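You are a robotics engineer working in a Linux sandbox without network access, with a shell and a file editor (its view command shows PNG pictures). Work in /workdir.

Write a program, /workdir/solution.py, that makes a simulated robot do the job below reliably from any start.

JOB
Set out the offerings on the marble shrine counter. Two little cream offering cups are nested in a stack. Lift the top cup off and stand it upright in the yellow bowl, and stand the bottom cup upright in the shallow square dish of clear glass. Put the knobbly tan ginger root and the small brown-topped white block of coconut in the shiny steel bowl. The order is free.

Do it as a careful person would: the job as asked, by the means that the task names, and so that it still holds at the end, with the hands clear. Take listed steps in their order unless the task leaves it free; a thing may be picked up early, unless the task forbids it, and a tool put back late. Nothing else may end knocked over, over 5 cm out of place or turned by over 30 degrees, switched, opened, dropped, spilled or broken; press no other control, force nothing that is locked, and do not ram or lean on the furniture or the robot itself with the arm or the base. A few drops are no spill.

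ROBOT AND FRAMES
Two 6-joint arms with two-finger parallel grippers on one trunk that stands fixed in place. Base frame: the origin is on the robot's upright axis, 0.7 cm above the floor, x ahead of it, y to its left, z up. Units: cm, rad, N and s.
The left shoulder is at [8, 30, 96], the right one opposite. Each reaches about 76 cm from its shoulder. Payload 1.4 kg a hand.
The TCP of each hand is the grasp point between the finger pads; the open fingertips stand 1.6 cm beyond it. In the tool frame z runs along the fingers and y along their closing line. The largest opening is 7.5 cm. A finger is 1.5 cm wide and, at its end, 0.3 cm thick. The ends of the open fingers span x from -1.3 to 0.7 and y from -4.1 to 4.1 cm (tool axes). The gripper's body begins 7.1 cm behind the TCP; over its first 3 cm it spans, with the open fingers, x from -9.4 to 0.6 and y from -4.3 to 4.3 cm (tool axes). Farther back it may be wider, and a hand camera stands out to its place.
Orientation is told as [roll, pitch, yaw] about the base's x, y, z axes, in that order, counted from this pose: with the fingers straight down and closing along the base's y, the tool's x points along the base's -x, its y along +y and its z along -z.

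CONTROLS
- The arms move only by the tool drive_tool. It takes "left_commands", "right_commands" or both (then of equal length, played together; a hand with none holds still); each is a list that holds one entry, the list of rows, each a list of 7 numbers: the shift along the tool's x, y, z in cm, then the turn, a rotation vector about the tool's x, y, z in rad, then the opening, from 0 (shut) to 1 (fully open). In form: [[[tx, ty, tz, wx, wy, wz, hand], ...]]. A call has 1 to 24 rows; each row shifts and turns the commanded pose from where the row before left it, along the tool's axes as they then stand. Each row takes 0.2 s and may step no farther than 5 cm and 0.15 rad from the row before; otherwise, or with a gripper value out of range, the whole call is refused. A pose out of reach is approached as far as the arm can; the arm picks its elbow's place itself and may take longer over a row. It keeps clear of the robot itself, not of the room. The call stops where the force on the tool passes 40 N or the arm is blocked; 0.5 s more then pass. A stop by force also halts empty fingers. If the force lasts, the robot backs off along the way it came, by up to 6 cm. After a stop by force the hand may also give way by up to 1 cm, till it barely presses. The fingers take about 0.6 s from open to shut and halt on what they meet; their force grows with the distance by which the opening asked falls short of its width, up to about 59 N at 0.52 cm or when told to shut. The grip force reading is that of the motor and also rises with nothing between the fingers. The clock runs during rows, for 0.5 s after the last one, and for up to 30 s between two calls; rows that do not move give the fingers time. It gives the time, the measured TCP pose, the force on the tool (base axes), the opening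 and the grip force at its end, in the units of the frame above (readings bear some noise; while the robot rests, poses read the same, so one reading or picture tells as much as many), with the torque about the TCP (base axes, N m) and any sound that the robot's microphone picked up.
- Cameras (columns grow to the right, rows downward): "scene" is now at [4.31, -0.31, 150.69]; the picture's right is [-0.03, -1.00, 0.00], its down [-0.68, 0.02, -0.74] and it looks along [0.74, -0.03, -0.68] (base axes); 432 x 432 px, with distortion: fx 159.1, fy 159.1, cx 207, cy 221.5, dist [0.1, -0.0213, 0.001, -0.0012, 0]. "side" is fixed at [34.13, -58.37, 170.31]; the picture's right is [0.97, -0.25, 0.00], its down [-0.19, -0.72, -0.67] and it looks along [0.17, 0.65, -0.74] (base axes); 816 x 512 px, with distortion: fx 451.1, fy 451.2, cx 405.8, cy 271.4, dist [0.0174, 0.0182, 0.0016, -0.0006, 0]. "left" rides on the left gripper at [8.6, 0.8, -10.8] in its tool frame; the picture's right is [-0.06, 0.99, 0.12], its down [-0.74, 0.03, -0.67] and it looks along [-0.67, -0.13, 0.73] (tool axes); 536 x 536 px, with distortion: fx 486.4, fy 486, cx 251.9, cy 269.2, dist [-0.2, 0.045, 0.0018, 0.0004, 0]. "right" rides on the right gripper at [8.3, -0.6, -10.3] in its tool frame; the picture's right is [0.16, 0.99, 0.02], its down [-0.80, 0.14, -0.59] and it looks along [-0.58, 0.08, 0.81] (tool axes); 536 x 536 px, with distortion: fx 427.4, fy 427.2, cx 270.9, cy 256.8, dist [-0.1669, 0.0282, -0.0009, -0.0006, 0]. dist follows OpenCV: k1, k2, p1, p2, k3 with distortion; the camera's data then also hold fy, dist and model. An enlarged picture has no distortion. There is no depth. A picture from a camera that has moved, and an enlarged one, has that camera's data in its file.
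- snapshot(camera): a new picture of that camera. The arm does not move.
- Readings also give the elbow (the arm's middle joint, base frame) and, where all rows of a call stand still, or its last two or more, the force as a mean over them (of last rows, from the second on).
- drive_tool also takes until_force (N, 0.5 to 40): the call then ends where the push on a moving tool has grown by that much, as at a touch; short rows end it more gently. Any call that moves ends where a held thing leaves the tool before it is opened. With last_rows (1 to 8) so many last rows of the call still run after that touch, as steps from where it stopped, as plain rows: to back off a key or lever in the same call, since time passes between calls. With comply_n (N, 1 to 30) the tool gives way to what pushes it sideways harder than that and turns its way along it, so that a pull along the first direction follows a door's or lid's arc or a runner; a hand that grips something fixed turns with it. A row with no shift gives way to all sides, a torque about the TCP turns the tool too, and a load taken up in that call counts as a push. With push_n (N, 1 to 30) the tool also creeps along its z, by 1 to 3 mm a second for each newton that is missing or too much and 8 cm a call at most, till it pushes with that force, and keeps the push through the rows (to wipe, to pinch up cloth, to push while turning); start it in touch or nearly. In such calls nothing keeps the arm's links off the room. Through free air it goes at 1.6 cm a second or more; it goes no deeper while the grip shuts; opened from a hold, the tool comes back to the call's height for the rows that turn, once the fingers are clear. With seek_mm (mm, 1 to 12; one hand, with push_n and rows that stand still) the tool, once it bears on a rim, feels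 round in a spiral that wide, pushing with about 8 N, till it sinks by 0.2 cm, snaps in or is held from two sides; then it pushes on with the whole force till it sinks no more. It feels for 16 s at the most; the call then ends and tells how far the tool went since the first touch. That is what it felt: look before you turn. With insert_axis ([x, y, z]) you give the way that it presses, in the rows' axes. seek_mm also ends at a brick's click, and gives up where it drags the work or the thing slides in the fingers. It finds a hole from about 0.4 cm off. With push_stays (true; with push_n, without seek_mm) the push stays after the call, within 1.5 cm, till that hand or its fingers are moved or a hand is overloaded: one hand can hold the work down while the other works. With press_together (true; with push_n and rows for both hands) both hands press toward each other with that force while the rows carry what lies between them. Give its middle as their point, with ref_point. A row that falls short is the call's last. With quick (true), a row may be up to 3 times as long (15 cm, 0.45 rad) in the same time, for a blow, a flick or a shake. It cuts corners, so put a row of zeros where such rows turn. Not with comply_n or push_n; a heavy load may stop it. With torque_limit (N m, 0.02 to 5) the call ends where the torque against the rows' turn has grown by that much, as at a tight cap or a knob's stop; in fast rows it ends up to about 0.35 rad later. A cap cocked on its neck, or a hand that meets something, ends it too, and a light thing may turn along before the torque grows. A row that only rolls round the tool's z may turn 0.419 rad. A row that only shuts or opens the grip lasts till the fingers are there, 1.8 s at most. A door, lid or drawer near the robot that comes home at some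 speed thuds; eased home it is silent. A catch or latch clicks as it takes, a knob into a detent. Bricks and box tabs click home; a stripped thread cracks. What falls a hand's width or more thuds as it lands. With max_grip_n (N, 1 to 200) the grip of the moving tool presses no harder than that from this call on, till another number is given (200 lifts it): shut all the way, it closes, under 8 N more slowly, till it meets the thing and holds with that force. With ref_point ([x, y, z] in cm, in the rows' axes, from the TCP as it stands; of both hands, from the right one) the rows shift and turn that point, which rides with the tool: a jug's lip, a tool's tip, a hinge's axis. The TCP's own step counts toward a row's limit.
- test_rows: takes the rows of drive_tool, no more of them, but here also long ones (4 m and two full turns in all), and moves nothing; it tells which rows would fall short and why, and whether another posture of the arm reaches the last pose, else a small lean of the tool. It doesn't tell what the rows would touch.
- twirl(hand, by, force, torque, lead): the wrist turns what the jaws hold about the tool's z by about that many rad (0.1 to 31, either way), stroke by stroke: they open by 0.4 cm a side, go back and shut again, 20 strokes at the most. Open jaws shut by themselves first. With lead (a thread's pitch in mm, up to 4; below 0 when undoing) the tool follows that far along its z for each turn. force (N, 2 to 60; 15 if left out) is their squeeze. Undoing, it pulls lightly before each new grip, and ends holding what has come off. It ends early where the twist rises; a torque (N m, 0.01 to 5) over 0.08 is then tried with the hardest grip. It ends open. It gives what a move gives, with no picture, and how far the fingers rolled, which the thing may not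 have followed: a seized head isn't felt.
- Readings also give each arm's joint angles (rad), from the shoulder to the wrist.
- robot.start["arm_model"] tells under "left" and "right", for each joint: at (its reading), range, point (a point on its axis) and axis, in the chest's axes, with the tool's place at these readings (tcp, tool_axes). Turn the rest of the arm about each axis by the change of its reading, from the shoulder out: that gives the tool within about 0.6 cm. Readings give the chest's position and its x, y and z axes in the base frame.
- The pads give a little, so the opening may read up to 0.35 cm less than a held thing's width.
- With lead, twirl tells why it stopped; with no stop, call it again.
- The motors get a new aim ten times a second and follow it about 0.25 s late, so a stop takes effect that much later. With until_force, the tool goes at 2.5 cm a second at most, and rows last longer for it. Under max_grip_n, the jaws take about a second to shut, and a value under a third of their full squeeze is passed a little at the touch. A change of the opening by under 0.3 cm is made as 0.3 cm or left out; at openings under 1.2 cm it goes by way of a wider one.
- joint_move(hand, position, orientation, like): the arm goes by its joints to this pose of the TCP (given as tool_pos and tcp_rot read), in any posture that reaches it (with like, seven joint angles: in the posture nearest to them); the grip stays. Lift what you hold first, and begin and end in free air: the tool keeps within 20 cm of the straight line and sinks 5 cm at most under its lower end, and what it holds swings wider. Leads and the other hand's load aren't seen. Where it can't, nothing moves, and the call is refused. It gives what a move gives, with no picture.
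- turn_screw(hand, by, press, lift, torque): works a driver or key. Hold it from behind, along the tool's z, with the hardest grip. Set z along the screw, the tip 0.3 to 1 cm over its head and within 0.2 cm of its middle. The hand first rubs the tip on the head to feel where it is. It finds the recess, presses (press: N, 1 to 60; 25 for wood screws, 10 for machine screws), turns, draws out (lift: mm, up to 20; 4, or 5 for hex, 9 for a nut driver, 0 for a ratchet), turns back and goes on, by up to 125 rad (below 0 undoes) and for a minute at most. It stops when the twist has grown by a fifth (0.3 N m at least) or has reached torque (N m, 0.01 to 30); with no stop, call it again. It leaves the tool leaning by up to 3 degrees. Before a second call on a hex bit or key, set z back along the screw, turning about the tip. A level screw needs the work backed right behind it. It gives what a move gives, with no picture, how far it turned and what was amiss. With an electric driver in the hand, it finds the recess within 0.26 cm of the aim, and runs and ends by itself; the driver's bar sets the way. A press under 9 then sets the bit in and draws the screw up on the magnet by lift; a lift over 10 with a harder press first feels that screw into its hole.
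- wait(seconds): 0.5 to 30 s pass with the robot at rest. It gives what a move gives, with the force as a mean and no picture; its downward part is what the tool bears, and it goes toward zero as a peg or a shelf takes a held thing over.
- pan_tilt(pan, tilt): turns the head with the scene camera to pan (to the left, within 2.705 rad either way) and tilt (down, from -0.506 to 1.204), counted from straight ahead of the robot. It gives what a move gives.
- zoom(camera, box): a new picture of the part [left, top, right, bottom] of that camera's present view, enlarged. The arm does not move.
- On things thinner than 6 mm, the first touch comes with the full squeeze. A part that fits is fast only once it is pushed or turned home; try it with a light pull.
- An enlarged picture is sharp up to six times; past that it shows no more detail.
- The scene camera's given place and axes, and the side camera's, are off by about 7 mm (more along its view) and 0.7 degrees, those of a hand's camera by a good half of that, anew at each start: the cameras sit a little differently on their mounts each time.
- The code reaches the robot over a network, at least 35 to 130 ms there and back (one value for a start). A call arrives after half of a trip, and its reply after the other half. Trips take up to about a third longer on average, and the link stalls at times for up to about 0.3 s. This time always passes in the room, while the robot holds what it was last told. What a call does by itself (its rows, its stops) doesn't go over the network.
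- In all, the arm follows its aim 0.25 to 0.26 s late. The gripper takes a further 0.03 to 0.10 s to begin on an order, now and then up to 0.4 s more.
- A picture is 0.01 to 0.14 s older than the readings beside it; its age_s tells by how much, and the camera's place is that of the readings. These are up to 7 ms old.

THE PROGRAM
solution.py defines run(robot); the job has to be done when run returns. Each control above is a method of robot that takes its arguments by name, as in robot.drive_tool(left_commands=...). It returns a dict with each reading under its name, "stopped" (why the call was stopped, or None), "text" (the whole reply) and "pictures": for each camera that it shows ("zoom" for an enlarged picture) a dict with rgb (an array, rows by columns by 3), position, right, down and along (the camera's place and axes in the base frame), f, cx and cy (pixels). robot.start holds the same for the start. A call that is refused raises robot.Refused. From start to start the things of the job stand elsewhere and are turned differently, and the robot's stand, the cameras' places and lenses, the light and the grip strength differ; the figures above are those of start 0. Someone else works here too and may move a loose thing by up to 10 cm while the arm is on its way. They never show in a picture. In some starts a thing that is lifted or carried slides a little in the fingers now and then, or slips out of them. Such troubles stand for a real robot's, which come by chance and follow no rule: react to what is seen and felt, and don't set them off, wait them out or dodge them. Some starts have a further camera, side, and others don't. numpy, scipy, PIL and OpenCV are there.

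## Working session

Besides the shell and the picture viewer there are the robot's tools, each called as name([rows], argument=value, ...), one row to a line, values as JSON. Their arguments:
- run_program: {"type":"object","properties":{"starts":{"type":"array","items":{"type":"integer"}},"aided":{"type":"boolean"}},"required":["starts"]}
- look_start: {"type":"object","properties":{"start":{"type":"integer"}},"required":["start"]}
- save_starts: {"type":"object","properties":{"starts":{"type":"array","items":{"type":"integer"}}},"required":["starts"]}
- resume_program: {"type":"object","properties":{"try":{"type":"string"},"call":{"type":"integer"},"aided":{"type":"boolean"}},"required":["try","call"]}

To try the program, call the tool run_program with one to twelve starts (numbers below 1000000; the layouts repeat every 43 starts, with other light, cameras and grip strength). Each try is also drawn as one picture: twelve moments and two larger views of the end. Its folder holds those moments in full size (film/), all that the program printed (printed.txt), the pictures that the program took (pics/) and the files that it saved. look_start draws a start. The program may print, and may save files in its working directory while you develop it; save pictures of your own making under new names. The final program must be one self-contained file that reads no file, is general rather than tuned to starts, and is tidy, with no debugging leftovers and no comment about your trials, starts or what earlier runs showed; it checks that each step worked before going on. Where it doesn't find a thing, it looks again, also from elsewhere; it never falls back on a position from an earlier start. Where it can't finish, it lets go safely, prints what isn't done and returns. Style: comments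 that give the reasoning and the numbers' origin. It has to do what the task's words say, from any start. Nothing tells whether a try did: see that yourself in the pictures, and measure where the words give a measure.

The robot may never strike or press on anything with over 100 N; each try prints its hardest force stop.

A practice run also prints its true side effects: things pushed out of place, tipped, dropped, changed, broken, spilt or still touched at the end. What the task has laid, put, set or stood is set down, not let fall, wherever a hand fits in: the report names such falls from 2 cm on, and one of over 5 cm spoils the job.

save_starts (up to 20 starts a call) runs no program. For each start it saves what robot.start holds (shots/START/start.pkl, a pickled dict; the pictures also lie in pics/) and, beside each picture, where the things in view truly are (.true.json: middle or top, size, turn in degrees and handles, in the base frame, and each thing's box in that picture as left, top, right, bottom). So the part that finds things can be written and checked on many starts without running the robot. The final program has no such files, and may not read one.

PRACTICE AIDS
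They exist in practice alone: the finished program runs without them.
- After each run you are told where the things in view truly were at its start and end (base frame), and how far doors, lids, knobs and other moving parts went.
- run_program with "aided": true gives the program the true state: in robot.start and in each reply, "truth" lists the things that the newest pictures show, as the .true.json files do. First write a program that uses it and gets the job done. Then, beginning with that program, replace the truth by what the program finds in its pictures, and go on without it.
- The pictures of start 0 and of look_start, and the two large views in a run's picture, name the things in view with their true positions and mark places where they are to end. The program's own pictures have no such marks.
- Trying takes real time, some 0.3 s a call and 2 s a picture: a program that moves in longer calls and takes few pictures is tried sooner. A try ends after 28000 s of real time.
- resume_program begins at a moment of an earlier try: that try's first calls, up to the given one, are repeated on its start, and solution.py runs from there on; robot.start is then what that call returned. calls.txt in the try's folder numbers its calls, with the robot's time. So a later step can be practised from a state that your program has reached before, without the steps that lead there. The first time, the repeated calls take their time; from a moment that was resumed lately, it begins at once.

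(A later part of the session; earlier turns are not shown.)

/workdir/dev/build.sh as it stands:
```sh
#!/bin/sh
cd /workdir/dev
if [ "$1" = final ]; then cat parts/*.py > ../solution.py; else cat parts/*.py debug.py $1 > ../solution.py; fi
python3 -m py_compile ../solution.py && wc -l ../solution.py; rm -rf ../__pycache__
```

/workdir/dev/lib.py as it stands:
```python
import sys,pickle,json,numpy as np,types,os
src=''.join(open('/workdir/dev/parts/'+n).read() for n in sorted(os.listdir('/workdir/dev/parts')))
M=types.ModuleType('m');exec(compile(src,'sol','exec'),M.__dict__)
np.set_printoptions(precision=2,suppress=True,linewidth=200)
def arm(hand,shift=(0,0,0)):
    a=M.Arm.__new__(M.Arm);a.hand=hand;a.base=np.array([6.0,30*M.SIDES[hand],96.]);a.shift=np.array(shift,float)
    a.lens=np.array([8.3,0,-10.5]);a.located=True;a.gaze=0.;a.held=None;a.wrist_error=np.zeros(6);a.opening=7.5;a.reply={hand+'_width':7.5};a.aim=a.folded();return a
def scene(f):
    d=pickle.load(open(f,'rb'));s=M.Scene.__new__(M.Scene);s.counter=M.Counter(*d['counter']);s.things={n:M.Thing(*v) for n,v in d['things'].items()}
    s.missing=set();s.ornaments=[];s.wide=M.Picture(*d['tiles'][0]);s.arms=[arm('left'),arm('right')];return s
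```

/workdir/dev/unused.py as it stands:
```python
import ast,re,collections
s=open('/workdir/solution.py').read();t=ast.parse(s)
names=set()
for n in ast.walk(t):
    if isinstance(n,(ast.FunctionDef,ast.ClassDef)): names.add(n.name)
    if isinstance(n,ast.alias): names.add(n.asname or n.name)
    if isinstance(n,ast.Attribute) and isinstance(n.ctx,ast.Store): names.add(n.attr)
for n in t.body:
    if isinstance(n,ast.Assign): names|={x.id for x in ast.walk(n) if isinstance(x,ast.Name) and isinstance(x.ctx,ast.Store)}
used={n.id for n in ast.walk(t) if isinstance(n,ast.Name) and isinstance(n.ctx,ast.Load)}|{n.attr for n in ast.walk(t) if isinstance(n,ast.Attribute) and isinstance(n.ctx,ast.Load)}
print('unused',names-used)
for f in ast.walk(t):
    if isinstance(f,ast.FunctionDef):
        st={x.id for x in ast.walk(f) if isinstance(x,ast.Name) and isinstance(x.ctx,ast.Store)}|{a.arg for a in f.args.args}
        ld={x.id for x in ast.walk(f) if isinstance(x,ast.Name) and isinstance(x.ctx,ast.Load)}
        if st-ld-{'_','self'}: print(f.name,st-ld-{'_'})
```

```bash
cd /workdir/dev && cat parts/30_survey.py; sh build.sh final; python3 unused.py; awk 'length>120' ../solution.py; grep -n -i "trial\|start [0-9]\|earlier run\|debug\|open(" ../solution.py
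```

```text
# ------------------------------------------------- the counter from the head

class Counter:
    """The marble top: its height, the heading to its wall, and how far off its edge and the wall are."""

    def __init__(self, z, yaw, front, back):
        self.z, self.yaw, self.front, self.back = z, yaw, front, back
        self.inward, self.leftward = heading(yaw), heading(yaw + np.pi / 2)
        self.middle = self.inward * (front + back) / 2 + z * UP

    def covers(self, points, margin=0.0):
        depth = points @ self.inward
        return (depth > self.front + margin) & (depth < self.back - margin)

    def distance(self, points):
        """Distance from the counter and its wall; the edge is known to a centimetre or so."""
        depth = points @ self.inward
        return np.minimum(np.maximum(points[..., 2] - self.z, self.front - 1.2 - depth), self.back - 1.2 - depth)


def counter_heading(picture, pan, z):
    """The heading, near the head's, across which the longest straight lines run."""
    # The view is 450 by 390 pixels about the middle of the arms' reach; its inner part is turned and cut out.
    image = blur(np.log(top_view([picture], 65 * heading(pan) + z * UP, pan, (150, 130), 3).rgb + 20), 0.8)

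    def straightness(degrees):
        warp = cv2.getRotationMatrix2D((225, 195), -degrees, 1) - [0, 0, 75]
        strip = cv2.warpAffine(image, warp, (300, 210))
        return (np.median(np.gradient(strip, axis=0), 1) ** 2).sum()

    return pan + max(np.arange(-25, 25.1, 0.5), key=straightness) * DEGREE


def find_counter(pictures, yaw, z, per_cm, arms):
    """The counter is the band with veins; the wall behind it and the doors below it are plain."""
    view = top_view(pictures, 65 * heading(yaw) + z * UP, yaw, (110, 80), per_cm)
    change = np.abs(np.gradient(blur(np.log(view.rgb.mean(-1) + 20), 0.3 * per_cm), axis=1))
    change[~view.valid | covered(view, arms)] = 0
    veined = np.percentile(change, 60, axis=1)
    # The run of rows with the greatest sum, where a row counts for it from a third of full veining on.
    gain = np.cumsum(np.minimum(veined / (np.percentile(veined, 80) + 1e-9), 0.7) - 0.35)
    last = np.argmax(gain - np.minimum.accumulate(gain))
    first = np.argmin(gain[:last + 1])
    # The band ends at the lower edge of the slab's front face, which is veined too.
    return Counter(z, yaw, view.on_level([0, last], z - SLAB) @ heading(yaw),
                   view.on_level([0, first], z) @ heading(yaw))


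class Survey:
    """The counter as the head camera sees it, redrawn from above, and the things in it."""

    PER_CM = 10  # about the detail that the head camera's enlargements hold at the counter

    def __init__(self, pictures, counter, arms, first=None):
        self.counter = counter
        self.view = top_view(pictures, counter.middle + 4 * counter.inward, counter.yaw,
                             (2 * (SPAN + SURROUND), counter.back - counter.front + 20), self.PER_CM)
        self.hidden = covered(self.view, arms) | ~self.view.valid
        self.ground = self.view.on_level(self.view.pixels(), counter.z)
        self.top = counter.covers(self.ground, 0.5) & ~self.hidden
        self.colours = colours(self.view.rgb, self.top)
        self.edges = Edges(self.view, self.hidden)
        # A thing that has left its place is where the view differs from the first one.
        self.changed = ~self.hidden
        if first:
            change = np.log((self.view.rgb + 20) / (first.view.rgb + 20))
            change = (change - np.median(change[self.top], 0)) * ~self.hidden[..., None]
            self.changed = length(blur(change, 3)) > 0.12  # 7 % in each colour, well over the grain

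    def response(self, thing, anchor):
        """How well the thing's outline matches with the point `anchor` moved to every second pixel."""
        points, tangents = thing.outline(self.view.position)
        if thing.upright:  # its top rings alone, for they look alike all over the counter
            top = thing.inward(points)[:, 2] > 0.9 * thing.shape.height
            points, tangents, field = points[top], tangents[top], self.edges.field(2.0)
        else:  # sharp edges alone, for its straight flanks would match any broad streak
            field = self.edges.field(1.5) - 0.8 * self.edges.field(5.0)
        uv = self.view.project(points)
        u, v = unit(self.view.project(points + 0.01 * tangents) - uv).T
        uv = np.round((uv - self.view.project(anchor)) / 2).astype(int)
        half = np.abs(uv).max()
        kernel = np.zeros((2 * half + 1, 2 * half + 1, 2), np.float32)
        kernel[uv[:, 1] + half, uv[:, 0] + half] = np.column_stack([v * v - u * u, -2 * u * v]) / (len(u) + 40)
        return sum(cv2.filter2D(field[::2, ::2, i], -1, kernel[..., i], borderType=cv2.BORDER_CONSTANT)
                   for i in (0, 1))

    def guesses(self, kind, rest, near, allowed):
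        """A few likely poses for a thing that rests so, on the level of the spot `near`."""
        if kind in FOODS:
            yaws, scales = np.arange(0, 360 if kind == "ginger" or any(rest) else 180, 45), [1.0]
        elif kind == "glass":  # its faint double rim matches only at nearly the right turn and size
            yaws, scales = np.arange(0, 90, 4.5), [0.9, 0.95, 1.0, 1.05]
        else:
            yaws, scales = np.arange(0, 360, 12 if rest[1] else 360), [1.0]
        models = [Thing.resting(kind, near, yaw * DEGREE, rest, scale) for yaw in yaws for scale in scales]
        anchor = models[0].middle if kind in FOODS or any(rest) else models[0].at_height(SHAPES[kind].height)
        shifts = self.view.on_level(self.view.pixels()[::2, ::2], anchor[2]) - anchor
        likely = self.changed[::2, ::2] | (length(shifts) < 3)
        possible = allowed(near + shifts) & grow(likely, 8)
        if kind in FOODS:  # a small warm patch on a plain ground
            warm = np.float32((self.colours["warm"] & ~self.hidden)[::2, ::2] & likely)
            return [model.moved(shifts[peak]) for peak in peaks((blur(warm, 4) - 1.5 * blur(warm, 11)) * possible)
                    for model in models]
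        # A lying cup half matches itself at other headings, so each quarter of them gets its own say.
        found = []
        for group in np.array_split(models, 4 if rest[1] else 1):
            best, which = -1.0, 0
            for index, model in enumerate(group):
                response = self.response(model, anchor)
                best, which = np.maximum(best, response), np.where(response > best, index, which)
            found += [group[which[peak]].moved(shifts[peak]) for peak in peaks(best * possible)]
        return found

    def colour_fit(self, thing):
        """1 if enough of the thing's area has its colour, and less in proportion."""
        area = thing.mask(self.view) & ~self.hidden
        colour, share, _ = LOOKS["cup" if thing.kind == "coconut" and not thing.upright else thing.kind]
        return min(1.0, np.count_nonzero(self.colours[colour] & area) / max(np.count_nonzero(area), 1) / share)

    def refit(self, thing, size=0.0):
        """The thing fitted near where it is given. A score over 1 tells that it is there."""
        yaw = 0.3 if thing.kind in FOODS or not thing.upright else 0.05 * thing.shape.square
        thing = self.edges.fit(thing, twist=(0, 0, yaw), size=size)
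        # A short stretch of outline matches by chance more easily than a long one.
        shown = sample(self.edges.field(0), self.view.project(thing.outline(self.view.position)[0]))[:, 2].sum()
        thing.score *= self.colour_fit(thing) * shown / (shown + 20) / LOOKS[thing.kind][2]
        return thing

    def matches(self, kind, rests, near, allowed):
        return [self.refit(guess, 0.025) for rest in rests
                for guess in self.guesses(kind, rest, near, allowed) if self.colour_fit(guess) > 0.5]

    def without(self, mask, least=0.4):
        """This survey with a further part of it counted as hidden."""
        part = copy.copy(self)
        part.hidden = self.hidden | mask
        part.edges = Edges(self.view, part.hidden, least)
        return part

    def find(self, kind, near, others=()):
        """The matches for a kind on the counter, where none of the others stands."""
        def free(places):
            gaps = [length((places - other.middle) * LEVEL) - other.shape.wall[0, 0] for other in others]
            in_reach = np.abs(places @ self.counter.leftward) < SPAN
            return self.counter.covers(places) & in_reach & np.all(np.array(gaps) > 1.3, 0)

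        # What shows within the rim of another thing isn't on the counter.
        part = self.without(np.any([hull_mask(self.view, other.rim()) for other in others], 0))
        return part.matches(kind, RESTS.get(kind, [(0, 0)]), np.array([*near[:2], self.counter.z]), free)

    def find_in(self, kind, vessel):
        """The matches for a kind on the floor of a vessel, whose near wall hides a part of them."""
        shape = vessel.shape
        rim = vessel.rim(shape.top[-2, 0])
        near_wall = vessel.mask(self.view) & ~hull_mask(self.view, np.vstack([rim, rim + 5 * UP]))
        rests = [*RESTS[kind], (0, 45)]  # here it may also lean on the wall
        # Against yellow, colour rules out chance matches, so a piece of a cup's rim is proof enough.
        part = self.without(near_wall, 0.15 if vessel.kind == "yellow" else 0.4)
        return part.matches(kind, rests, vessel.at_height(shape.floor),
                            lambda places: shape.radii(vessel.inward(places)) < shape.top[1, 0])

    def ornaments(self, things):
        """The pagodas and the censer: coloured or dark patches, whose nearest point is their foot.

        Even where the picture cuts them off they cover 30 square cm, which is twice what a food does.
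        """
        known = grow(covered(self.view, things), 4) | self.hidden
        known |= self.ground @ self.counter.inward < self.counter.front
        sight = (self.ground - self.view.position) * LEVEL
        ranges, found = length(sight), []
        for kind, colour in (("pagoda", self.colours["warm"] | self.colours["yellow"]),
                             ("censer", self.colours["dark"])):
            labels, count = ndimage.label(grow(~grow(~colour | known, 12), 12))  # thin streaks go
            # A gleam can split a patch; so the nearest go first, and what they cover doesn't count again.
            for label in sorted(range(1, count + 1), key=lambda label: ranges[labels == label].min()):
                patch = labels == label
                if np.count_nonzero(patch & ~covered(self.view, found)) > 30 * self.PER_CM ** 2:
                    radius, nearest = SHAPES[kind].wall[0, 0], ranges[patch].min()
                    way = unit(sight[patch & (ranges < nearest + 2 * radius)].mean(0))
                    place = self.view.position + way * (nearest + 0.9 * radius)
                    found.append(Thing(kind, [*place[:2], self.counter.z]))
        return found

    def chart(self, things):
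        """The marble's brightness, and where nothing stands on it."""
        bare = ~grow(~self.top | ~self.colours["plain"] | covered(self.view, things), 3)
        return Chart(self.view, self.counter.z, np.dstack([np.log(self.view.rgb.mean(-1) + 10), bare]))


# ------------------------------------------ finding a hand by the marble's veins

def veins(grey, seen):
    """The fine pattern of an image, without its shading, from the seen pixels alone."""
    weight = seen.astype(np.float32)
    fine, coarse = (blur(grey * weight, sigma) / (blur(weight, sigma) + 1e-4) for sigma in (1, 5))
    return (fine - coarse) * weight


class Chart:
    """The veins of the marble as a map, on which a hand's camera finds its own pose."""

    def __init__(self, view, z, layers):
        self.view, self.z, self.layers = view, z, layers

    def matches(self, picture, hidden, window):
        """Points of the marble, and the pixels at which the picture shows their patch of veins."""
        rays = picture.rays(picture.pixels())
        ground = picture.position + rays * (self.z - picture.position[2]) / np.minimum(rays[..., 2:], -1e-3)
        grey, bare = np.moveaxis(sample(self.layers, self.view.project(ground)), -1, 0)
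        bare = (bare > 0.99) & (rays[..., 2] < -0.1) & ~hidden
        points, pixels = [], []
        if bare.sum() < 1000:
            return points, pixels
        plain = colours(picture.rgb, bare)["plain"] & ~hidden
        seen = np.pad(veins(np.log(picture.rgb.mean(-1) + 10), ~grow(~plain, 2)), window)
        drawn = veins(grey, bare)
        rows, columns = 17, 29  # wider than high, since the marble is seen at a slant
        for v, u in itertools.product(range(0, len(bare) - rows, 7), range(0, len(bare.T) - columns, 12)):
            if bare[v:v + rows, u:u + columns].mean() < 0.8:
                continue
            response = cv2.matchTemplate(seen[v:v + rows + 2 * window, u:u + columns + 2 * window],
                                         drawn[v:v + rows, u:u + columns], cv2.TM_CCOEFF_NORMED)
            _, peak, _, (i, j) = cv2.minMaxLoc(response)
            if peak > 0.5 and 0 < i < 2 * window and 0 < j < 2 * window:
                before, after = response[[j, j - 1], [i - 1, i]], response[[j, j + 1], [i + 1, i]]
                fraction = (after - before) / (4 * peak - 2 * before - 2 * after + 1e-6)
                points.append(ground[v + rows // 2, u + columns // 2])
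                pixels.append((u + columns // 2 + i - window, v + rows // 2 + j - window) + fraction)
        return np.array(points), np.array(pixels)

    def locate(self, picture, hidden, position, axes, doubt):
        """The true pose of the tool that carries this picture, or None if too few veins agree.

        `doubt` is 1 where the given pose may be off by 2 cm and 5 degrees, and less in proportion.
        """
        picture, hidden = picture.halved(), grow(hidden, 6)[::2, ::2]
        for window in (int(56 * doubt), 6, 3):  # how many pixels off the veins may be, less in each round
            points, pixels = self.matches(picture.moved(position, axes), hidden, window)
            if len(points) < 25:
                return None
            spread = np.array([1.5, 1.5, 1.2, 0.06, 0.06, 0.06]) * (window + 4) / 56

            def misses(change):
                step = change * spread
                return picture.moved(position + step[:3], turn(step[3:]) @ axes).project(points) - pixels

            change, agreeing = consensus(misses, 3.0 if window > 10 else 1.2)
            position, axes = position + (change * spread)[:3], turn((change * spread)[3:]) @ axes
        return (position, axes) if agreeing >= max(25, len(points) / 2) else None


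def consensus(misses, tolerance):
    """The six numbers, each about 1 in size, that bring most of `misses` under the tolerance.

    Veins look alike, so many matches are wrong: random triples propose, and all the others vote.
    """
    first = misses(np.zeros(6))
    slopes = np.stack([(misses(step) - first) * 1e3 for step in np.eye(6) / 1e3], -1)
    triples = np.random.default_rng(0).integers(len(first), size=(1500, 3))
    a, b = slopes[triples].reshape(-1, 6, 6), first[triples].reshape(-1, 6, 1)
    tries = -np.linalg.solve(a.transpose(0, 2, 1) @ a + np.eye(6), a.transpose(0, 2, 1) @ b)[..., 0]
    errors = length(first + np.einsum("nij,kj->kni", slopes, tries)) / tolerance
    best = np.argmax(np.maximum(1 - errors ** 2, 0).sum(1) - 0.1 * (tries ** 2).sum(1))
    agree = errors[best] < 1
    fit = least_squares(lambda x: np.r_[misses(x)[agree].ravel(), x], tries[best], loss="soft_l1", f_scale=0.5)
    return fit.x, agree.sum()


1760 ../solution.py
unused {'run'}
```

run_program(starts=[32,33,34,35,36,37])

```text
start 32: the program ran to its end; ended at 273 s after 161 calls; force stops 0; side effects: none; picture: runs/071_start32/film.png
truly, at the start (base frame, cm): offering cup middle [54.3, -6.7, 98.3], turned -178.0 degrees; yellow dish middle [57.7, -20.0, 98.4], turned 170.0 degrees; offering cup middle [54.3, -6.7, 97.2], turned -178.0 degrees; glass ashtray middle [60.8, -43.6, 96.8], turned -86.0 degrees; fresh ginger root middle [60.6, 31.2, 96.5], turned -144.0 degrees; weighing bowl middle [67.9, 6.7, 98.2], turned 27.0 degrees; dried coconut piece middle [59.9, 24.6, 96.2], turned 151.0 degrees; incense bowl middle [57.4, 49.9, 99.9], turned -158.0 degrees; pagoda ornament middle [70.4, 27.1, 107.6], turned -162.0 degrees
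truly, at the end (base frame, cm): offering cup middle [58.0, -19.9, 97.6], turned 168.0 degrees; yellow dish middle [57.7, -20.0, 98.4], turned 170.0 degrees; offering cup middle [61.3, -43.5, 98.1], turned 143.0 degrees; glass ashtray middle [60.8, -43.6, 96.8], turned -86.0 degrees; fresh ginger root middle [66.9, 6.0, 96.9], turned 172.0 degrees; weighing bowl middle [67.8, 6.7, 98.2], turned 26.0 degrees; dried coconut piece middle [68.2, 8.5, 97.4], turned 165.0 degrees

start 33: the program ran to its end; ended at 272 s after 172 calls; force stops 0; side effects: none; picture: runs/071_start33/film.png
truly, at the start (base frame, cm): offering cup middle [53.9, -6.2, 98.9], turned 177.0 degrees; yellow dish middle [50.7, -21.4, 99.0], turned 0.0 degrees; offering cup middle [53.9, -6.2, 97.7], turned 177.0 degrees; glass ashtray middle [52.5, -39.0, 97.3], turned -175.0 degrees; fresh ginger root middle [50.4, 27.5, 97.0], turned 109.0 degrees; weighing bowl middle [59.5, 7.2, 98.7], turned 12.0 degrees; dried coconut piece middle [62.4, 37.9, 96.7], turned -170.0 degrees; incense bowl middle [62.5, 50.6, 100.4], turned -155.0 degrees; pagoda ornament middle [67.5, -26.9, 110.0], turned 173.0 degrees; pagoda ornament middle [71.6, 32.4, 108.4], turned -143.0 degrees
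truly, at the end (base frame, cm): offering cup middle [51.2, -21.5, 98.1], turned 160.0 degrees; yellow dish middle [50.7, -21.4, 99.0], turned 0.0 degrees; offering cup middle [53.1, -39.2, 98.7], turned 138.0 degrees; glass ashtray middle [52.5, -39.0, 97.3], turned -175.0 degrees; fresh ginger root middle [60.8, 8.3, 97.4], turned 175.0 degrees; weighing bowl middle [59.8, 7.5, 98.7], turned 11.0 degrees; dried coconut piece middle [58.0, 8.1, 98.5], turned -177.0 degrees

start 34: the program ran to its end; ended at 301 s after 179 calls; force stops 0; side effects: none; picture: runs/071_start34/film.png
truly, at the start (base frame, cm): offering cup middle [55.5, -2.5, 98.6], turned 178.0 degrees; yellow dish middle [66.1, -7.4, 98.6], turned -130.0 degrees; offering cup middle [55.5, -2.5, 97.4], turned 178.0 degrees; glass ashtray middle [57.5, -25.2, 96.8], turned -108.0 degrees; fresh ginger root middle [51.7, 13.1, 96.7], turned -93.0 degrees; weighing bowl middle [69.0, 18.1, 98.4], turned -109.0 degrees; dried coconut piece middle [51.1, 23.0, 96.4], turned 38.0 degrees; incense bowl middle [63.5, 54.2, 100.1], turned 133.0 degrees; pagoda ornament middle [71.6, -29.2, 109.9], turned 162.0 degrees; pagoda ornament middle [72.3, 36.7, 108.3], turned 167.0 degrees
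truly, at the end (base frame, cm): offering cup middle [66.2, -7.5, 97.8], turned 168.0 degrees; yellow dish middle [66.0, -7.4, 98.6], turned -130.0 degrees; offering cup middle [58.4, -25.2, 98.2], turned 154.0 degrees; glass ashtray middle [57.5, -25.2, 96.8], turned -108.0 degrees; fresh ginger root middle [68.5, 19.2, 97.1], turned -38.0 degrees; weighing bowl middle [69.1, 18.2, 98.4], turned -109.0 degrees; dried coconut piece middle [71.1, 18.7, 98.1], turned 6.0 degrees

start 35: the program ran to its end; ended at 255 s after 171 calls; force stops 0; side effects: none; picture: runs/071_start35/film.png
truly, at the start (base frame, cm): offering cup middle [54.2, -2.1, 98.3], turned -177.0 degrees; yellow dish middle [57.0, -12.8, 98.3], turned 82.0 degrees; offering cup middle [54.2, -2.1, 97.1], turned -177.0 degrees; glass ashtray middle [54.7, -35.6, 96.6], turned -160.0 degrees; fresh ginger root middle [52.7, 17.8, 96.4], turned 173.0 degrees; weighing bowl middle [66.6, 21.6, 98.1], turned 9.0 degrees; dried coconut piece middle [50.8, 32.7, 96.1], turned 18.0 degrees; incense bowl middle [55.2, 54.7, 99.8], turned -127.0 degrees; pagoda ornament middle [70.8, -19.4, 110.2], turned -162.0 degrees; pagoda ornament middle [72.0, 41.9, 106.8], turned 180.0 degrees
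truly, at the end (base frame, cm): offering cup middle [57.0, -12.9, 97.5], turned -177.0 degrees; yellow dish middle [57.0, -12.8, 98.3], turned 82.0 degrees; offering cup middle [54.9, -35.7, 98.0], turned 175.0 degrees; glass ashtray middle [54.7, -35.6, 96.6], turned -160.0 degrees; fresh ginger root middle [67.6, 22.3, 96.8], turned -167.0 degrees; weighing bowl middle [67.2, 21.8, 98.1], turned 10.0 degrees; dried coconut piece middle [66.8, 24.0, 97.6], turned 20.0 degrees

start 36: the program ran to its end; ended at 265 s after 163 calls; force stops 0; side effects: fresh ginger root was let fall 2 cm into its place; picture: runs/071_start36/film.png
truly, at the start (base frame, cm): offering cup middle [52.5, -13.2, 97.4], turned 175.0 degrees; yellow dish middle [50.6, -25.9, 97.5], turned 155.0 degrees; offering cup middle [52.5, -13.2, 96.2], turned 175.0 degrees; glass ashtray middle [52.1, -51.1, 95.8], turned 148.0 degrees; fresh ginger root middle [55.4, 21.7, 95.5], turned -81.0 degrees; weighing bowl middle [59.2, -1.1, 97.2], turned -134.0 degrees; dried coconut piece middle [50.2, 23.5, 95.2], turned -99.0 degrees; incense bowl middle [62.7, 44.2, 99.0], turned -161.0 degrees; pagoda ornament middle [66.6, -42.1, 108.4], turned -127.0 degrees
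truly, at the end (base frame, cm): offering cup middle [51.2, -25.9, 96.6], turned 160.0 degrees; yellow dish middle [50.6, -25.9, 97.5], turned 155.0 degrees; offering cup middle [52.5, -51.4, 97.2], turned 146.0 degrees; glass ashtray middle [52.1, -51.1, 95.8], turned 148.0 degrees; fresh ginger root middle [63.1, -9.2, 96.2], turned -33.0 degrees; weighing bowl middle [64.2, -7.3, 97.2], turned -130.0 degrees; dried coconut piece middle [63.1, -5.8, 96.4], turned -164.0 degrees

start 37: the program ran to its end; ended at 302 s after 173 calls; force stops 0; side effects: none; picture: runs/071_start37/film.png
truly, at the start (base frame, cm): offering cup middle [55.1, -18.2, 97.9], turned -177.0 degrees; yellow dish middle [59.5, -29.2, 98.0], turned 82.0 degrees; offering cup middle [55.1, -18.2, 96.7], turned -177.0 degrees; glass ashtray middle [59.5, -48.6, 96.2], turned -29.0 degrees; fresh ginger root middle [49.9, 13.1, 96.0], turned -15.0 degrees; weighing bowl middle [69.3, 2.4, 97.7], turned 67.0 degrees; dried coconut piece middle [47.3, 21.8, 95.7], turned -109.0 degrees; incense bowl middle [56.8, 38.3, 99.4], turned 138.0 degrees; pagoda ornament middle [71.7, -40.1, 110.7], turned -157.0 degrees; pagoda ornament middle [73.1, 24.3, 107.7], turned -171.0 degrees; pagoda ornament middle [70.6, 47.2, 103.9], turned -138.0 degrees
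truly, at the end (base frame, cm): offering cup middle [59.5, -29.1, 97.1], turned 175.0 degrees; yellow dish middle [59.5, -29.2, 98.0], turned 82.0 degrees; offering cup middle [59.3, -48.6, 97.6], turned 165.0 degrees; glass ashtray middle [59.5, -48.6, 96.2], turned -29.0 degrees; fresh ginger root middle [68.4, 2.8, 96.4], turned -22.0 degrees; weighing bowl middle [68.5, 2.6, 97.7], turned 70.0 degrees; dried coconut piece middle [66.0, 3.5, 98.1], turned 161.0 degrees
```

run_program(starts=[38,39,40,41,42])

```text
start 38: the program ran to its end; ended at 269 s after 173 calls; force stops 0; side effects: fresh ginger root was let fall 3 cm into its place; picture: runs/072_start38/film.png
truly, at the start (base frame, cm): offering cup middle [55.9, -12.1, 97.3], turned 177.0 degrees; yellow dish middle [54.5, -28.4, 97.3], turned 63.0 degrees; offering cup middle [55.9, -12.1, 96.1], turned 177.0 degrees; glass ashtray middle [54.0, -45.7, 95.7], turned -76.0 degrees; fresh ginger root middle [62.4, 12.8, 95.4], turned 36.0 degrees; weighing bowl middle [69.8, -5.1, 97.1], turned 146.0 degrees; dried coconut piece middle [56.9, 25.9, 95.1], turned -49.0 degrees; incense bowl middle [63.4, 44.9, 98.8], turned 144.0 degrees; pagoda ornament middle [70.7, 22.8, 105.7], turned -175.0 degrees; pagoda ornament middle [71.3, -33.1, 110.4], turned 125.0 degrees
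truly, at the end (base frame, cm): offering cup middle [55.0, -28.5, 96.5], turned 158.0 degrees; yellow dish middle [54.5, -28.4, 97.3], turned 63.0 degrees; offering cup middle [54.5, -45.7, 97.0], turned 137.0 degrees; glass ashtray middle [54.0, -45.7, 95.7], turned -76.0 degrees; fresh ginger root middle [69.9, -4.3, 95.8], turned -45.0 degrees; weighing bowl middle [69.2, -5.0, 97.1], turned 144.0 degrees; dried coconut piece middle [68.6, -6.8, 96.1], turned -26.0 degrees

start 39: the program ran to its end; ended at 267 s after 166 calls; force stops 0; side effects: none; picture: runs/072_start39/film.png
truly, at the start (base frame, cm): offering cup middle [55.9, 3.2, 98.6], turned -173.0 degrees; yellow dish middle [55.6, -12.2, 98.7], turned -107.0 degrees; offering cup middle [55.9, 3.2, 97.4], turned -173.0 degrees; glass ashtray middle [56.8, -31.6, 97.0], turned -38.0 degrees; fresh ginger root middle [60.8, 32.2, 96.7], turned 24.0 degrees; weighing bowl middle [68.0, 20.7, 98.4], turned 12.0 degrees; dried coconut piece middle [50.0, 43.2, 96.4], turned -49.0 degrees; incense bowl middle [54.0, 59.9, 100.2], turned -133.0 degrees; pagoda ornament middle [69.6, 47.2, 106.8], turned -126.0 degrees
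truly, at the end (base frame, cm): offering cup middle [55.8, -12.3, 97.8], turned 177.0 degrees; yellow dish middle [55.6, -12.2, 98.7], turned -107.0 degrees; offering cup middle [56.6, -31.6, 98.4], turned 154.0 degrees; glass ashtray middle [56.8, -31.6, 97.0], turned -38.0 degrees; fresh ginger root middle [68.4, 20.3, 97.1], turned -26.0 degrees; weighing bowl middle [68.1, 20.7, 98.4], turned 12.0 degrees; dried coconut piece middle [67.9, 22.5, 97.5], turned 0.0 degrees

start 40: the program ran to its end; ended at 253 s after 163 calls; force stops 0; side effects: none; picture: runs/072_start40/film.png
truly, at the start (base frame, cm): offering cup middle [57.0, -8.5, 97.7], turned 177.0 degrees; yellow dish middle [59.1, -20.8, 97.8], turned 149.0 degrees; offering cup middle [57.0, -8.5, 96.5], turned 177.0 degrees; glass ashtray middle [56.5, -34.2, 95.9], turned 176.0 degrees; fresh ginger root middle [66.2, 25.9, 95.8], turned 86.0 degrees; weighing bowl middle [63.9, 11.7, 97.5], turned 76.0 degrees; dried coconut piece middle [62.1, 33.1, 95.5], turned -50.0 degrees; incense bowl middle [65.6, 47.1, 99.3], turned -163.0 degrees; pagoda ornament middle [76.5, 22.5, 106.9], turned 134.0 degrees; pagoda ornament middle [71.9, -33.6, 110.0], turned -151.0 degrees
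truly, at the end (base frame, cm): offering cup middle [58.9, -20.9, 96.9], turned 163.0 degrees; yellow dish middle [59.1, -20.8, 97.8], turned 149.0 degrees; offering cup middle [56.4, -34.3, 97.4], turned 148.0 degrees; glass ashtray middle [56.5, -34.2, 95.9], turned 176.0 degrees; fresh ginger root middle [64.2, 11.5, 96.2], turned 24.0 degrees; weighing bowl middle [63.8, 11.7, 97.5], turned 76.0 degrees; dried coconut piece middle [66.0, 13.2, 97.4], turned -44.0 degrees

start 41: the program ran to its end; ended at 416 s after 236 calls; force stops 0; side effects: none; picture: runs/072_start41/film.png
truly, at the start (base frame, cm): offering cup middle [58.5, 9.4, 99.0], turned -173.0 degrees; yellow dish middle [64.5, -2.9, 99.0], turned 166.0 degrees; offering cup middle [58.5, 9.4, 97.8], turned -173.0 degrees; glass ashtray middle [58.4, -25.9, 97.3], turned 103.0 degrees; fresh ginger root middle [59.0, 38.3, 97.1], turned 134.0 degrees; weighing bowl middle [72.2, 17.7, 98.8], turned 108.0 degrees; dried coconut piece middle [49.7, 41.0, 96.8], turned 130.0 degrees
truly, at the end (base frame, cm): offering cup middle [64.5, -3.0, 98.2], turned 174.0 degrees; yellow dish middle [64.5, -2.9, 99.0], turned 166.0 degrees; offering cup middle [58.8, -25.7, 98.7], turned 166.0 degrees; glass ashtray middle [58.4, -25.9, 97.3], turned 103.0 degrees; fresh ginger root middle [72.4, 19.3, 97.5], turned 149.0 degrees; weighing bowl middle [71.4, 18.0, 98.8], turned 103.0 degrees; dried coconut piece middle [71.3, 16.5, 97.3], turned 176.0 degrees
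Moving the bottom cup: the bottom cup is no longer where it was.

start 42: the program ran to its end; ended at 970 s after 529 calls; force stops 0; side effects: none; picture: runs/072_start42/film.png
truly, at the start (base frame, cm): offering cup middle [57.0, 7.0, 98.0], turned -176.0 degrees; yellow dish middle [75.4, 1.0, 98.1], turned -87.0 degrees; offering cup middle [57.0, 7.0, 96.9], turned -176.0 degrees; glass ashtray middle [58.1, -22.0, 96.3], turned -134.0 degrees; fresh ginger root middle [61.1, 41.8, 96.2], turned 95.0 degrees; weighing bowl middle [59.7, 25.9, 97.8], turned 121.0 degrees; dried coconut piece middle [52.3, 40.4, 95.9], turned -170.0 degrees; pagoda ornament middle [72.9, -14.8, 110.1], turned -129.0 degrees; pagoda ornament middle [78.0, -45.3, 113.9], turned 174.0 degrees; pagoda ornament middle [71.5, 41.9, 107.2], turned 173.0 degrees; incense bowl middle [57.2, 64.6, 99.6], turned -178.0 degrees
truly, at the end (base frame, cm): offering cup middle [54.3, 37.5, 96.9], turned 155.0 degrees; yellow dish middle [75.9, 0.7, 98.1], turned -87.0 degrees; offering cup middle [57.9, -22.2, 97.7], turned 155.0 degrees; glass ashtray middle [58.1, -22.0, 96.3], turned -134.0 degrees; fresh ginger root middle [59.0, 25.1, 96.6], turned 94.0 degrees; weighing bowl middle [59.7, 25.8, 97.8], turned 121.0 degrees; dried coconut piece middle [61.1, 26.9, 97.3], turned -148.0 degrees
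Moving the top cup: the load slipped out of the left hand.
Moving the top cup: the top cup is no longer where it was.
Not done: the top cup isn't seen in the yellow bowl.
```

View /workdir/runs/072_start42/film.png

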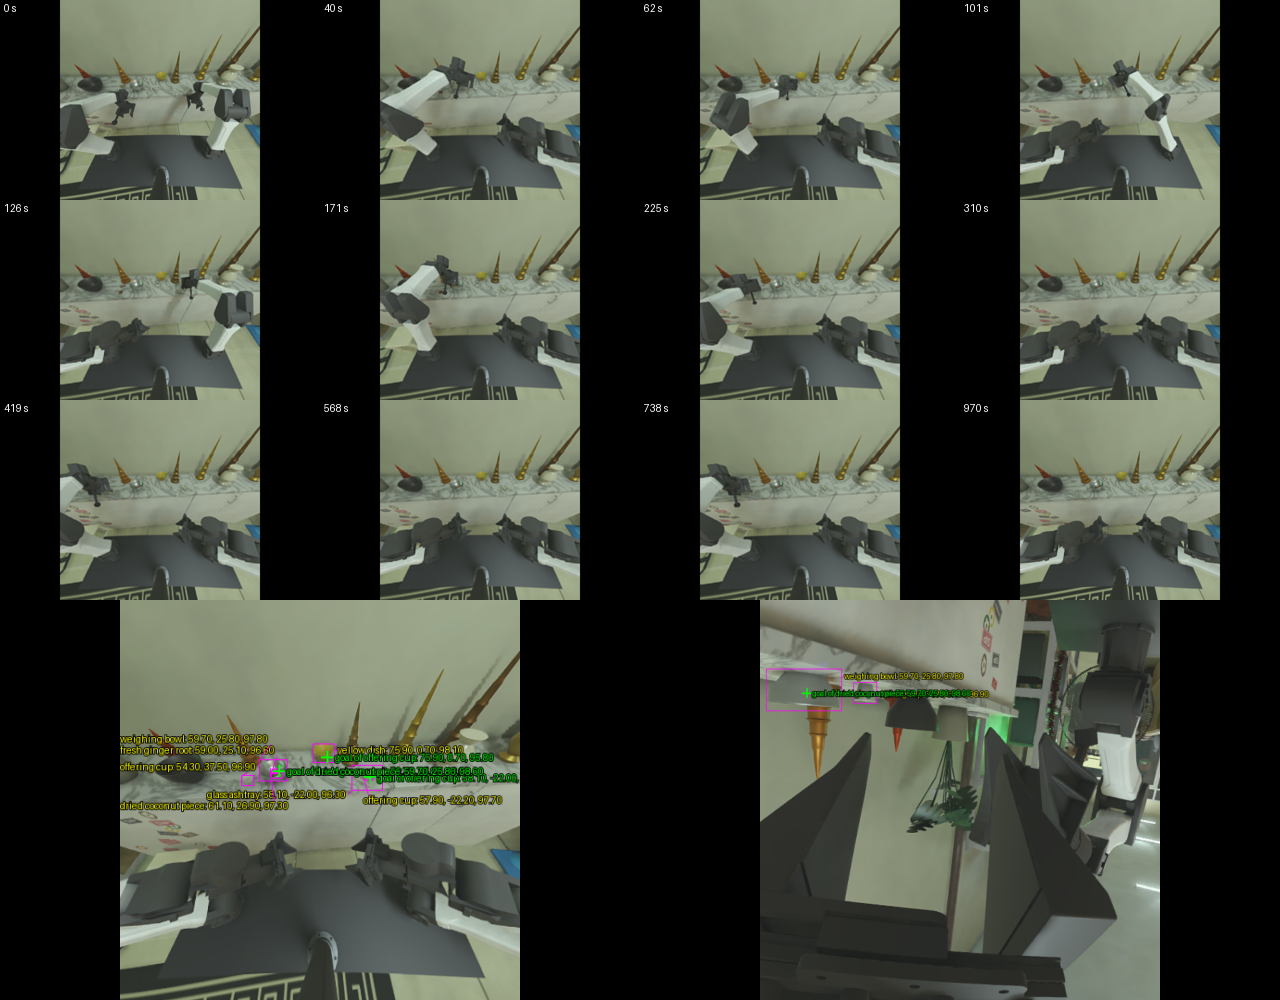

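```bash
cd /workdir/dev && cp -r parts old/parts_run072 && cp ../solution.py old/solution_072.py && sh build.sh && head -c 1500 ../runs/072_start42/calls.txt
```

```text
1858 ../solution.py
1 5.2 s drive_tool
2 10.4 s drive_tool
3 10.4 s snapshot
4 10.9 s zoom
5 10.9 s zoom
6 11.1 s zoom
7 11.2 s zoom
8 11.2 s zoom
9 11.3 s zoom
10 40.1 s drive_tool
11 40.2 s snapshot
12 40.7 s zoom
13 43.8 s drive_tool
14 43.9 s snapshot
15 45.6 s drive_tool
16 46.3 s drive_tool
17 46.5 s snapshot
18 48.5 s drive_tool
19 48.6 s snapshot
20 49.5 s drive_tool
21 50.2 s drive_tool
22 51.0 s drive_tool
23 51.8 s drive_tool
24 54.8 s wait
25 54.9 s snapshot
26 55.9 s drive_tool
27 56.7 s drive_tool
28 57.5 s drive_tool
29 58.2 s drive_tool
30 59.0 s drive_tool
31 62.0 s wait
32 62.1 s snapshot
33 63.2 s drive_tool
34 64.0 s drive_tool
35 67.1 s wait
36 67.1 s snapshot
37 69.0 s drive_tool
38 69.1 s snapshot
39 71.4 s drive_tool
40 71.4 s snapshot
41 74.7 s drive_tool
42 75.5 s drive_tool
43 81.0 s drive_tool
44 82.1 s drive_tool
45 82.2 s zoom
46 82.3 s zoom
47 82.3 s zoom
48 82.4 s zoom
49 82.5 s zoom
50 82.6 s zoom
51 101.0 s drive_tool
52 101.1 s snapshot
53 101.7 s zoom
54 104.5 s drive_tool
55 104.5 s snapshot
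56 106.4 s drive_tool
57 107.2 s drive_tool
58 108.0 s drive_tool
59 108.0 s snapshot
60 110.3 s drive_tool
61 112.1 s drive_tool
62 112.1 s snapshot
63 115.7 s drive_tool
64 115.8 s snapshot
65 117.6 s drive_tool
66 117.6 s snapshot
67 119.0 s drive_tool
68 119.7 s drive_tool
69 120.5 s drive_tool
70 121.3 s drive_tool
71 122.1 s drive_tool
72 122.8 s drive_tool
73 123.6 s drive_tool
74 124.4 s drive_tool
75 125.2 s drive_tool
76 126.0 s drive_tool
77 126.7 s drive_tool
```

run_program(starts=[42,85], aided=true)

```text
start 42: the program ran to its end; ended at 1006 s after 581 calls; force stops 0; side effects: none; picture: runs/073_start42/film.png
truly, at the start (base frame, cm): offering cup middle [57.0, 7.0, 98.0], turned -176.0 degrees; yellow dish middle [75.4, 1.0, 98.1], turned -87.0 degrees; offering cup middle [57.0, 7.0, 96.9], turned -176.0 degrees; glass ashtray middle [58.1, -22.0, 96.3], turned -134.0 degrees; fresh ginger root middle [61.1, 41.8, 96.2], turned 95.0 degrees; weighing bowl middle [59.7, 25.9, 97.8], turned 121.0 degrees; dried coconut piece middle [52.3, 40.4, 95.9], turned -170.0 degrees; pagoda ornament middle [72.9, -14.8, 110.1], turned -129.0 degrees; pagoda ornament middle [78.0, -45.3, 113.9], turned 174.0 degrees; pagoda ornament middle [71.5, 41.9, 107.2], turned 173.0 degrees; incense bowl middle [57.2, 64.6, 99.6], turned -178.0 degrees
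truly, at the end (base frame, cm): offering cup middle [52.1, 47.6, 96.9], turned -127.0 degrees; yellow dish middle [75.4, 1.0, 98.1], turned -87.0 degrees; offering cup middle [59.3, -21.7, 97.7], turned 156.0 degrees; glass ashtray middle [58.1, -22.0, 96.3], turned -134.0 degrees; fresh ginger root middle [57.8, 25.5, 96.6], turned 100.0 degrees; weighing bowl middle [59.7, 25.9, 97.8], turned 121.0 degrees; dried coconut piece middle [60.5, 26.3, 96.3], turned 108.0 degrees
Moving the top cup: the left hand can't set its load down there.
Not done: the top cup isn't seen in the yellow bowl.

start 85: the program ran to its end; ended at 994 s after 578 calls; force stops 0; side effects: none; picture: runs/073_start85/film.png
truly, at the start (base frame, cm): offering cup middle [57.0, 7.0, 98.0], turned -176.0 degrees; yellow dish middle [75.4, 1.0, 98.1], turned -87.0 degrees; offering cup middle [57.0, 7.0, 96.9], turned -176.0 degrees; glass ashtray middle [58.1, -22.0, 96.3], turned -134.0 degrees; fresh ginger root middle [61.1, 41.8, 96.2], turned 95.0 degrees; weighing bowl middle [59.7, 25.9, 97.8], turned 121.0 degrees; dried coconut piece middle [52.3, 40.4, 95.9], turned -170.0 degrees; pagoda ornament middle [72.9, -14.8, 110.1], turned -129.0 degrees; pagoda ornament middle [78.0, -45.3, 113.9], turned 174.0 degrees; pagoda ornament middle [71.5, 41.9, 107.2], turned 173.0 degrees
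truly, at the end (base frame, cm): offering cup middle [51.4, 49.9, 96.9], turned -134.0 degrees; yellow dish middle [75.4, 1.0, 98.1], turned -87.0 degrees; offering cup middle [58.2, -22.1, 97.7], turned 154.0 degrees; glass ashtray middle [58.1, -22.0, 96.3], turned -134.0 degrees; fresh ginger root middle [59.6, 24.8, 96.6], turned 69.0 degrees; weighing bowl middle [59.7, 25.9, 97.8], turned 121.0 degrees; dried coconut piece middle [58.2, 27.3, 97.4], turned 143.0 degrees
Moving the top cup: the left hand can't set its load down there.
Not done: the top cup isn't seen in the yellow bowl.
```

```bash
cd /workdir/runs && for s in 42 85; do echo == $s; grep "transfer.*\(stack\|cup\)\|PRINT\|landing\|touch\|TRUTH\|survey z" 073_start$s/log.txt | cut -c1-170 | head -32; done; cat ../dev/t13.py | head -40
```

```text
== 42
  9   10.4 survey z 95.4 49-85 |yel 74.6,3.2 1.67 |ste 58.8,28.0 1.45 |gla 58.1,-20.0 1.44 |gin 60.4,44.1 1.52 |coc 51.4,42.4 1.26 |top 56.4,9.0 1.49 17.6s
  9   10.4 transfer left stack reach 53 14.10 grasp 0.27 yaw -23 tilt 70 4.70 0.3s
  9   10.4 transfer right stack reach 62 none 0.1s
  9   10.4 transfer left cup reach 47 21.33 grasp 7.77 yaw -15 tilt 70 4.70 1.3s
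  9   10.4 transfer left stack reach 53 0.18 grasp 0.00 yaw -23 tilt 40 4.70 0.0s
 12   36.2 transfer left stack reach 53 none 0.2s
 34   62.1   landing 26.85 yaw -21 tilt 79 fall 3.40 total 3.59 0.0s
 38   67.5 PRINT Moving the top cup: the left hand can't set its load down there.
 38   67.5   landing 0.37 yaw -9 tilt 70 fall 0.00 total -0.00 0.0s
 40   71.5   landing 0.37 yaw -9 tilt 70 fall 0.00 total -0.00 0.0s
 50   79.5   touch [ 0.15 -0.14 -0.38] [(54.1, 15.2, 96.9, 1), (56.8, 7.0, 96.9, 0)]
 63   91.6 transfer left cup reach 52 3.57 grasp 0.36 yaw -7 tilt 70 4.70 0.3s
 63   91.6 transfer right cup reach 62 0.09 grasp 0.08 yaw 38 tilt 52 4.70 0.1s
 66  110.2 transfer right cup reach 62 0.08 grasp 0.07 yaw 38 tilt 50 4.70 0.1s
 75  121.2   landing -0.01 yaw 11 tilt 51 fall 0.00 total -0.00 0.0s
 79  126.6   landing -0.01 yaw 11 tilt 51 fall 0.00 total -0.00 0.0s
 89  134.1   touch [0.32 0.01 0.07] [(54.2, 15.3, 96.9, 0), (58.7, -21.8, 98.0, 14)]
120  178.5   landing 4.17 yaw -2 tilt 36 fall 1.20 total 1.18 0.4s
124  184.0   landing 4.07 yaw -2 tilt 36 fall 1.20 total 1.18 0.4s
128  188.6   landing 3.96 yaw -2 tilt 36 fall 1.20 total 1.18 0.3s
155  242.4   landing 3.62 yaw 28 tilt 42 fall 0.00 total 2.13 0.1s
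159  247.5   landing 3.53 yaw -32 tilt 48 fall 0.00 total 2.09 0.1s
175  270.1 transfer left cup reach 47 none 0.9s
175  270.1 transfer right cup reach 65 none 0.3s
175  270.1 transfer left cup reach 44 none 0.8s
175  270.1 transfer left cup reach 47 0.37 grasp 0.03 yaw -15 tilt 40 4.70 0.3s
178  297.2 transfer left cup reach 47 0.37 grasp 0.03 yaw -15 tilt 40 4.70 0.3s
186  306.9   landing 0.69 yaw 12 tilt 40 fall 0.00 total 0.01 0.0s
188  310.4   landing 0.67 yaw 12 tilt 40 fall 0.00 total 0.01 0.0s
199  319.1   touch [ 0.24 -0.12 -0.04] [(52.9, 35.2, 96.9, 1), (59.3, -21.7, 97.7, 0)]
211  329.9 transfer left cup reach 45 none 0.9s
211  329.9 transfer right cup reach 79 none 0.0s
== 85
  9   10.4 survey z 94.1 49-86 |yel 75.5,0.9 1.59 |ste 59.7,25.8 1.41 |gla 58.6,-22.2 1.41 |gin 61.4,41.7 1.50 |coc 52.4,40.1 1.23 |top 57.2,7.0 1.37 16.1s
  9   10.4 transfer left stack reach 54 30.75 grasp 0.24 yaw -24 tilt 68 4.70 0.2s
  9   10.4 transfer right stack reach 61 none 0.1s
  9   10.4 transfer left cup reach 49 38.07 grasp 7.74 yaw -17 tilt 68 4.70 1.0s
  9   10.4 transfer left stack reach 54 0.17 grasp 0.00 yaw -24 tilt 40 4.70 0.0s
 12   34.9 transfer left stack reach 54 none 0.1s
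 40   66.0 PRINT Moving the top cup: the left hand can't set its load down there.
 40   66.0   landing 0.22 yaw -12 tilt 68 fall 0.00 total -0.00 0.0s
 42   68.2   landing 0.22 yaw -12 tilt 68 fall 0.00 total -0.00 0.0s
 51   75.9   touch [ 0.14 -0.06 -0.13] [(54.2, 15.3, 96.9, 2), (56.8, 7.1, 96.9, 0)]
 64   88.6 transfer left cup reach 54 3.32 grasp 0.38 yaw -4 tilt 70 4.70 0.4s
 64   88.6 transfer right cup reach 61 0.06 grasp 0.07 yaw 36 tilt 50 4.70 0.1s
 67  107.6 transfer right cup reach 61 0.08 grasp 0.08 yaw 36 tilt 52 4.70 0.1s
 79  121.5   landing 0.04 yaw 8 tilt 52 fall 0.00 total 0.00 0.0s
 83  127.0   landing 0.04 yaw 8 tilt 52 fall 0.00 total 0.00 0.0s
 91  133.6   touch [-0.23  0.    0.3 ] [(54.2, 15.4, 96.9, 0), (58.1, -22.1, 98.4, 2)]
120  175.8   landing 3.63 yaw -4 tilt 36 fall 1.00 total 0.98 0.3s
124  181.5   landing 3.52 yaw -5 tilt 36 fall 1.00 total 0.98 0.3s
154  231.6   landing 3.36 yaw -34 tilt 42 fall 0.00 total 1.84 0.1s
158  237.2   landing 3.41 yaw -34 tilt 42 fall 0.00 total 2.03 0.1s
173  252.5 transfer left cup reach 49 none 0.9s
173  252.5 transfer right cup reach 64 none 0.3s
173  252.5 transfer left cup reach 45 none 0.9s
173  252.5 transfer left cup reach 49 0.36 grasp 0.03 yaw -17 tilt 40 4.70 0.3s
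176  277.9 transfer left cup reach 49 0.36 grasp 0.03 yaw -17 tilt 40 4.70 0.3s
185  289.0   landing 0.33 yaw 9 tilt 40 fall 0.00 total -0.00 0.0s
187  292.6   landing 0.32 yaw 9 tilt 40 fall 0.00 total -0.00 0.0s
197  300.6   touch [ 0.2  -0.11 -0.08] [(52.8, 35.0, 96.9, 1), (58.2, -22.1, 97.7, 0)]
209  312.0 transfer left cup reach 45 none 0.9s
209  312.0 transfer right cup reach 78 none 0.0s
209  312.0 transfer left cup reach 46 none 0.8s
209  312.0 transfer left cup reach 45 0.29 grasp 0.02 yaw 6 tilt 40 4.70 0.2s
import sys,glob
import lib
from lib import *
variants={'now':src,'convex':src.replace("opening_to_release(held, width))\n","opening_to_release(held, width))\n            totals = totals + 3*np.maximum(slides[worth]+fall-2,0)**2\n")}
last={}
for d in sorted(glob.glob('/workdir/runs/*_start*')):
    fs=sorted(glob.glob(d+'/tiles*.pkl'))
    if len(fs)>4 and 'coconut' in pickle.load(open(fs[1],'rb'))['things']: last[int(d.split('start')[1].split('_')[0])%43]=fs[1]
exec(compile(variants[sys.argv[1]],'sol','exec'),M.__dict__)
for k in sorted(last):
    s=scene(last[k]);r=min(M.length((s.things['steel'].place-a.base)*M.LEVEL) for a in s.arms)
    if r<71: continue
    out=[]
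    for n in M.FOODS:
        best=[]
        for a in s.arms:
            P=M.Planner(a,s.counter,s.known(n));sp=s.spots_in_home(n,a);c,g=P.transfer(s.things[n],*sp)
            if g:
                L=P.landing(g.held,g.width,*sp);best.append((c,f"{n[:3]} {a.hand[0]} cost {c:.1f} gt {M.slant(g.axes[:,2])/M.DEGREE:.0f} lt {M.slant(L.axes[:,2])/M.DEGREE:.0f} short {M.length((L.spot-s.things['steel'].place)*M.LEVEL):.1f} {L.fall:.1f}/{(L.position+L.axes@g.held.middle-L.spot)[2]-g.held.shape.height/2:.1f}"))
        out.append(min(best)[1] if best else 'none')
    print(k,f'{r:.1f}',*out,sep=' | ',flush=True)
```

```bash
cd /workdir/dev && ls old parts && cat lib.py && cat ed.py
```

```text
old:
parts1
parts_run010
parts_run015
parts_run020
parts_run035
parts_run042
parts_run054
parts_run068
parts_run072
solution_072.py

parts:
00_head.py
10_picture.py
20_shapes.py
30_survey.py
40_arm.py
50_plan.py
60_job.py
import sys,pickle,json,numpy as np,types,os
src=''.join(open('/workdir/dev/parts/'+n).read() for n in sorted(os.listdir('/workdir/dev/parts')))
M=types.ModuleType('m');exec(compile(src,'sol','exec'),M.__dict__)
np.set_printoptions(precision=2,suppress=True,linewidth=200)
def arm(hand,shift=(0,0,0)):
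    a=M.Arm.__new__(M.Arm);a.hand=hand;a.base=np.array([6.0,30*M.SIDES[hand],96.]);a.shift=np.array(shift,float)
    a.lens=np.array([8.3,0,-10.5]);a.located=True;a.gaze=0.;a.held=None;a.wrist_error=np.zeros(6);a.opening=7.5;a.reply={hand+'_width':7.5};a.aim=a.folded();return a
def scene(f):
    d=pickle.load(open(f,'rb'));s=M.Scene.__new__(M.Scene);s.counter=M.Counter(*d['counter']);s.things={n:M.Thing(*v) for n,v in d['things'].items()}
    s.missing=set();s.ornaments=[];s.wide=M.Picture(*d['tiles'][0]);s.arms=[arm('left'),arm('right')];return s
import os; os.chdir('/workdir/dev')
def sub(f,a,b):
    s=open(f).read(); assert s.count(a)==1,(f,a,s.count(a)); open(f,'w').write(s.replace(a,b))
def cut(f,a,z,b):
    s=open(f).read(); assert s.count(a)==1,(f,a,s.count(a)); i=s.index(a); j=s.index(z,i+1) if z else len(s); open(f,'w').write(s[:i]+b+s[j:])
H,P,S,V,A,L,J=('parts/'+n for n in sorted(os.listdir('parts')))
```

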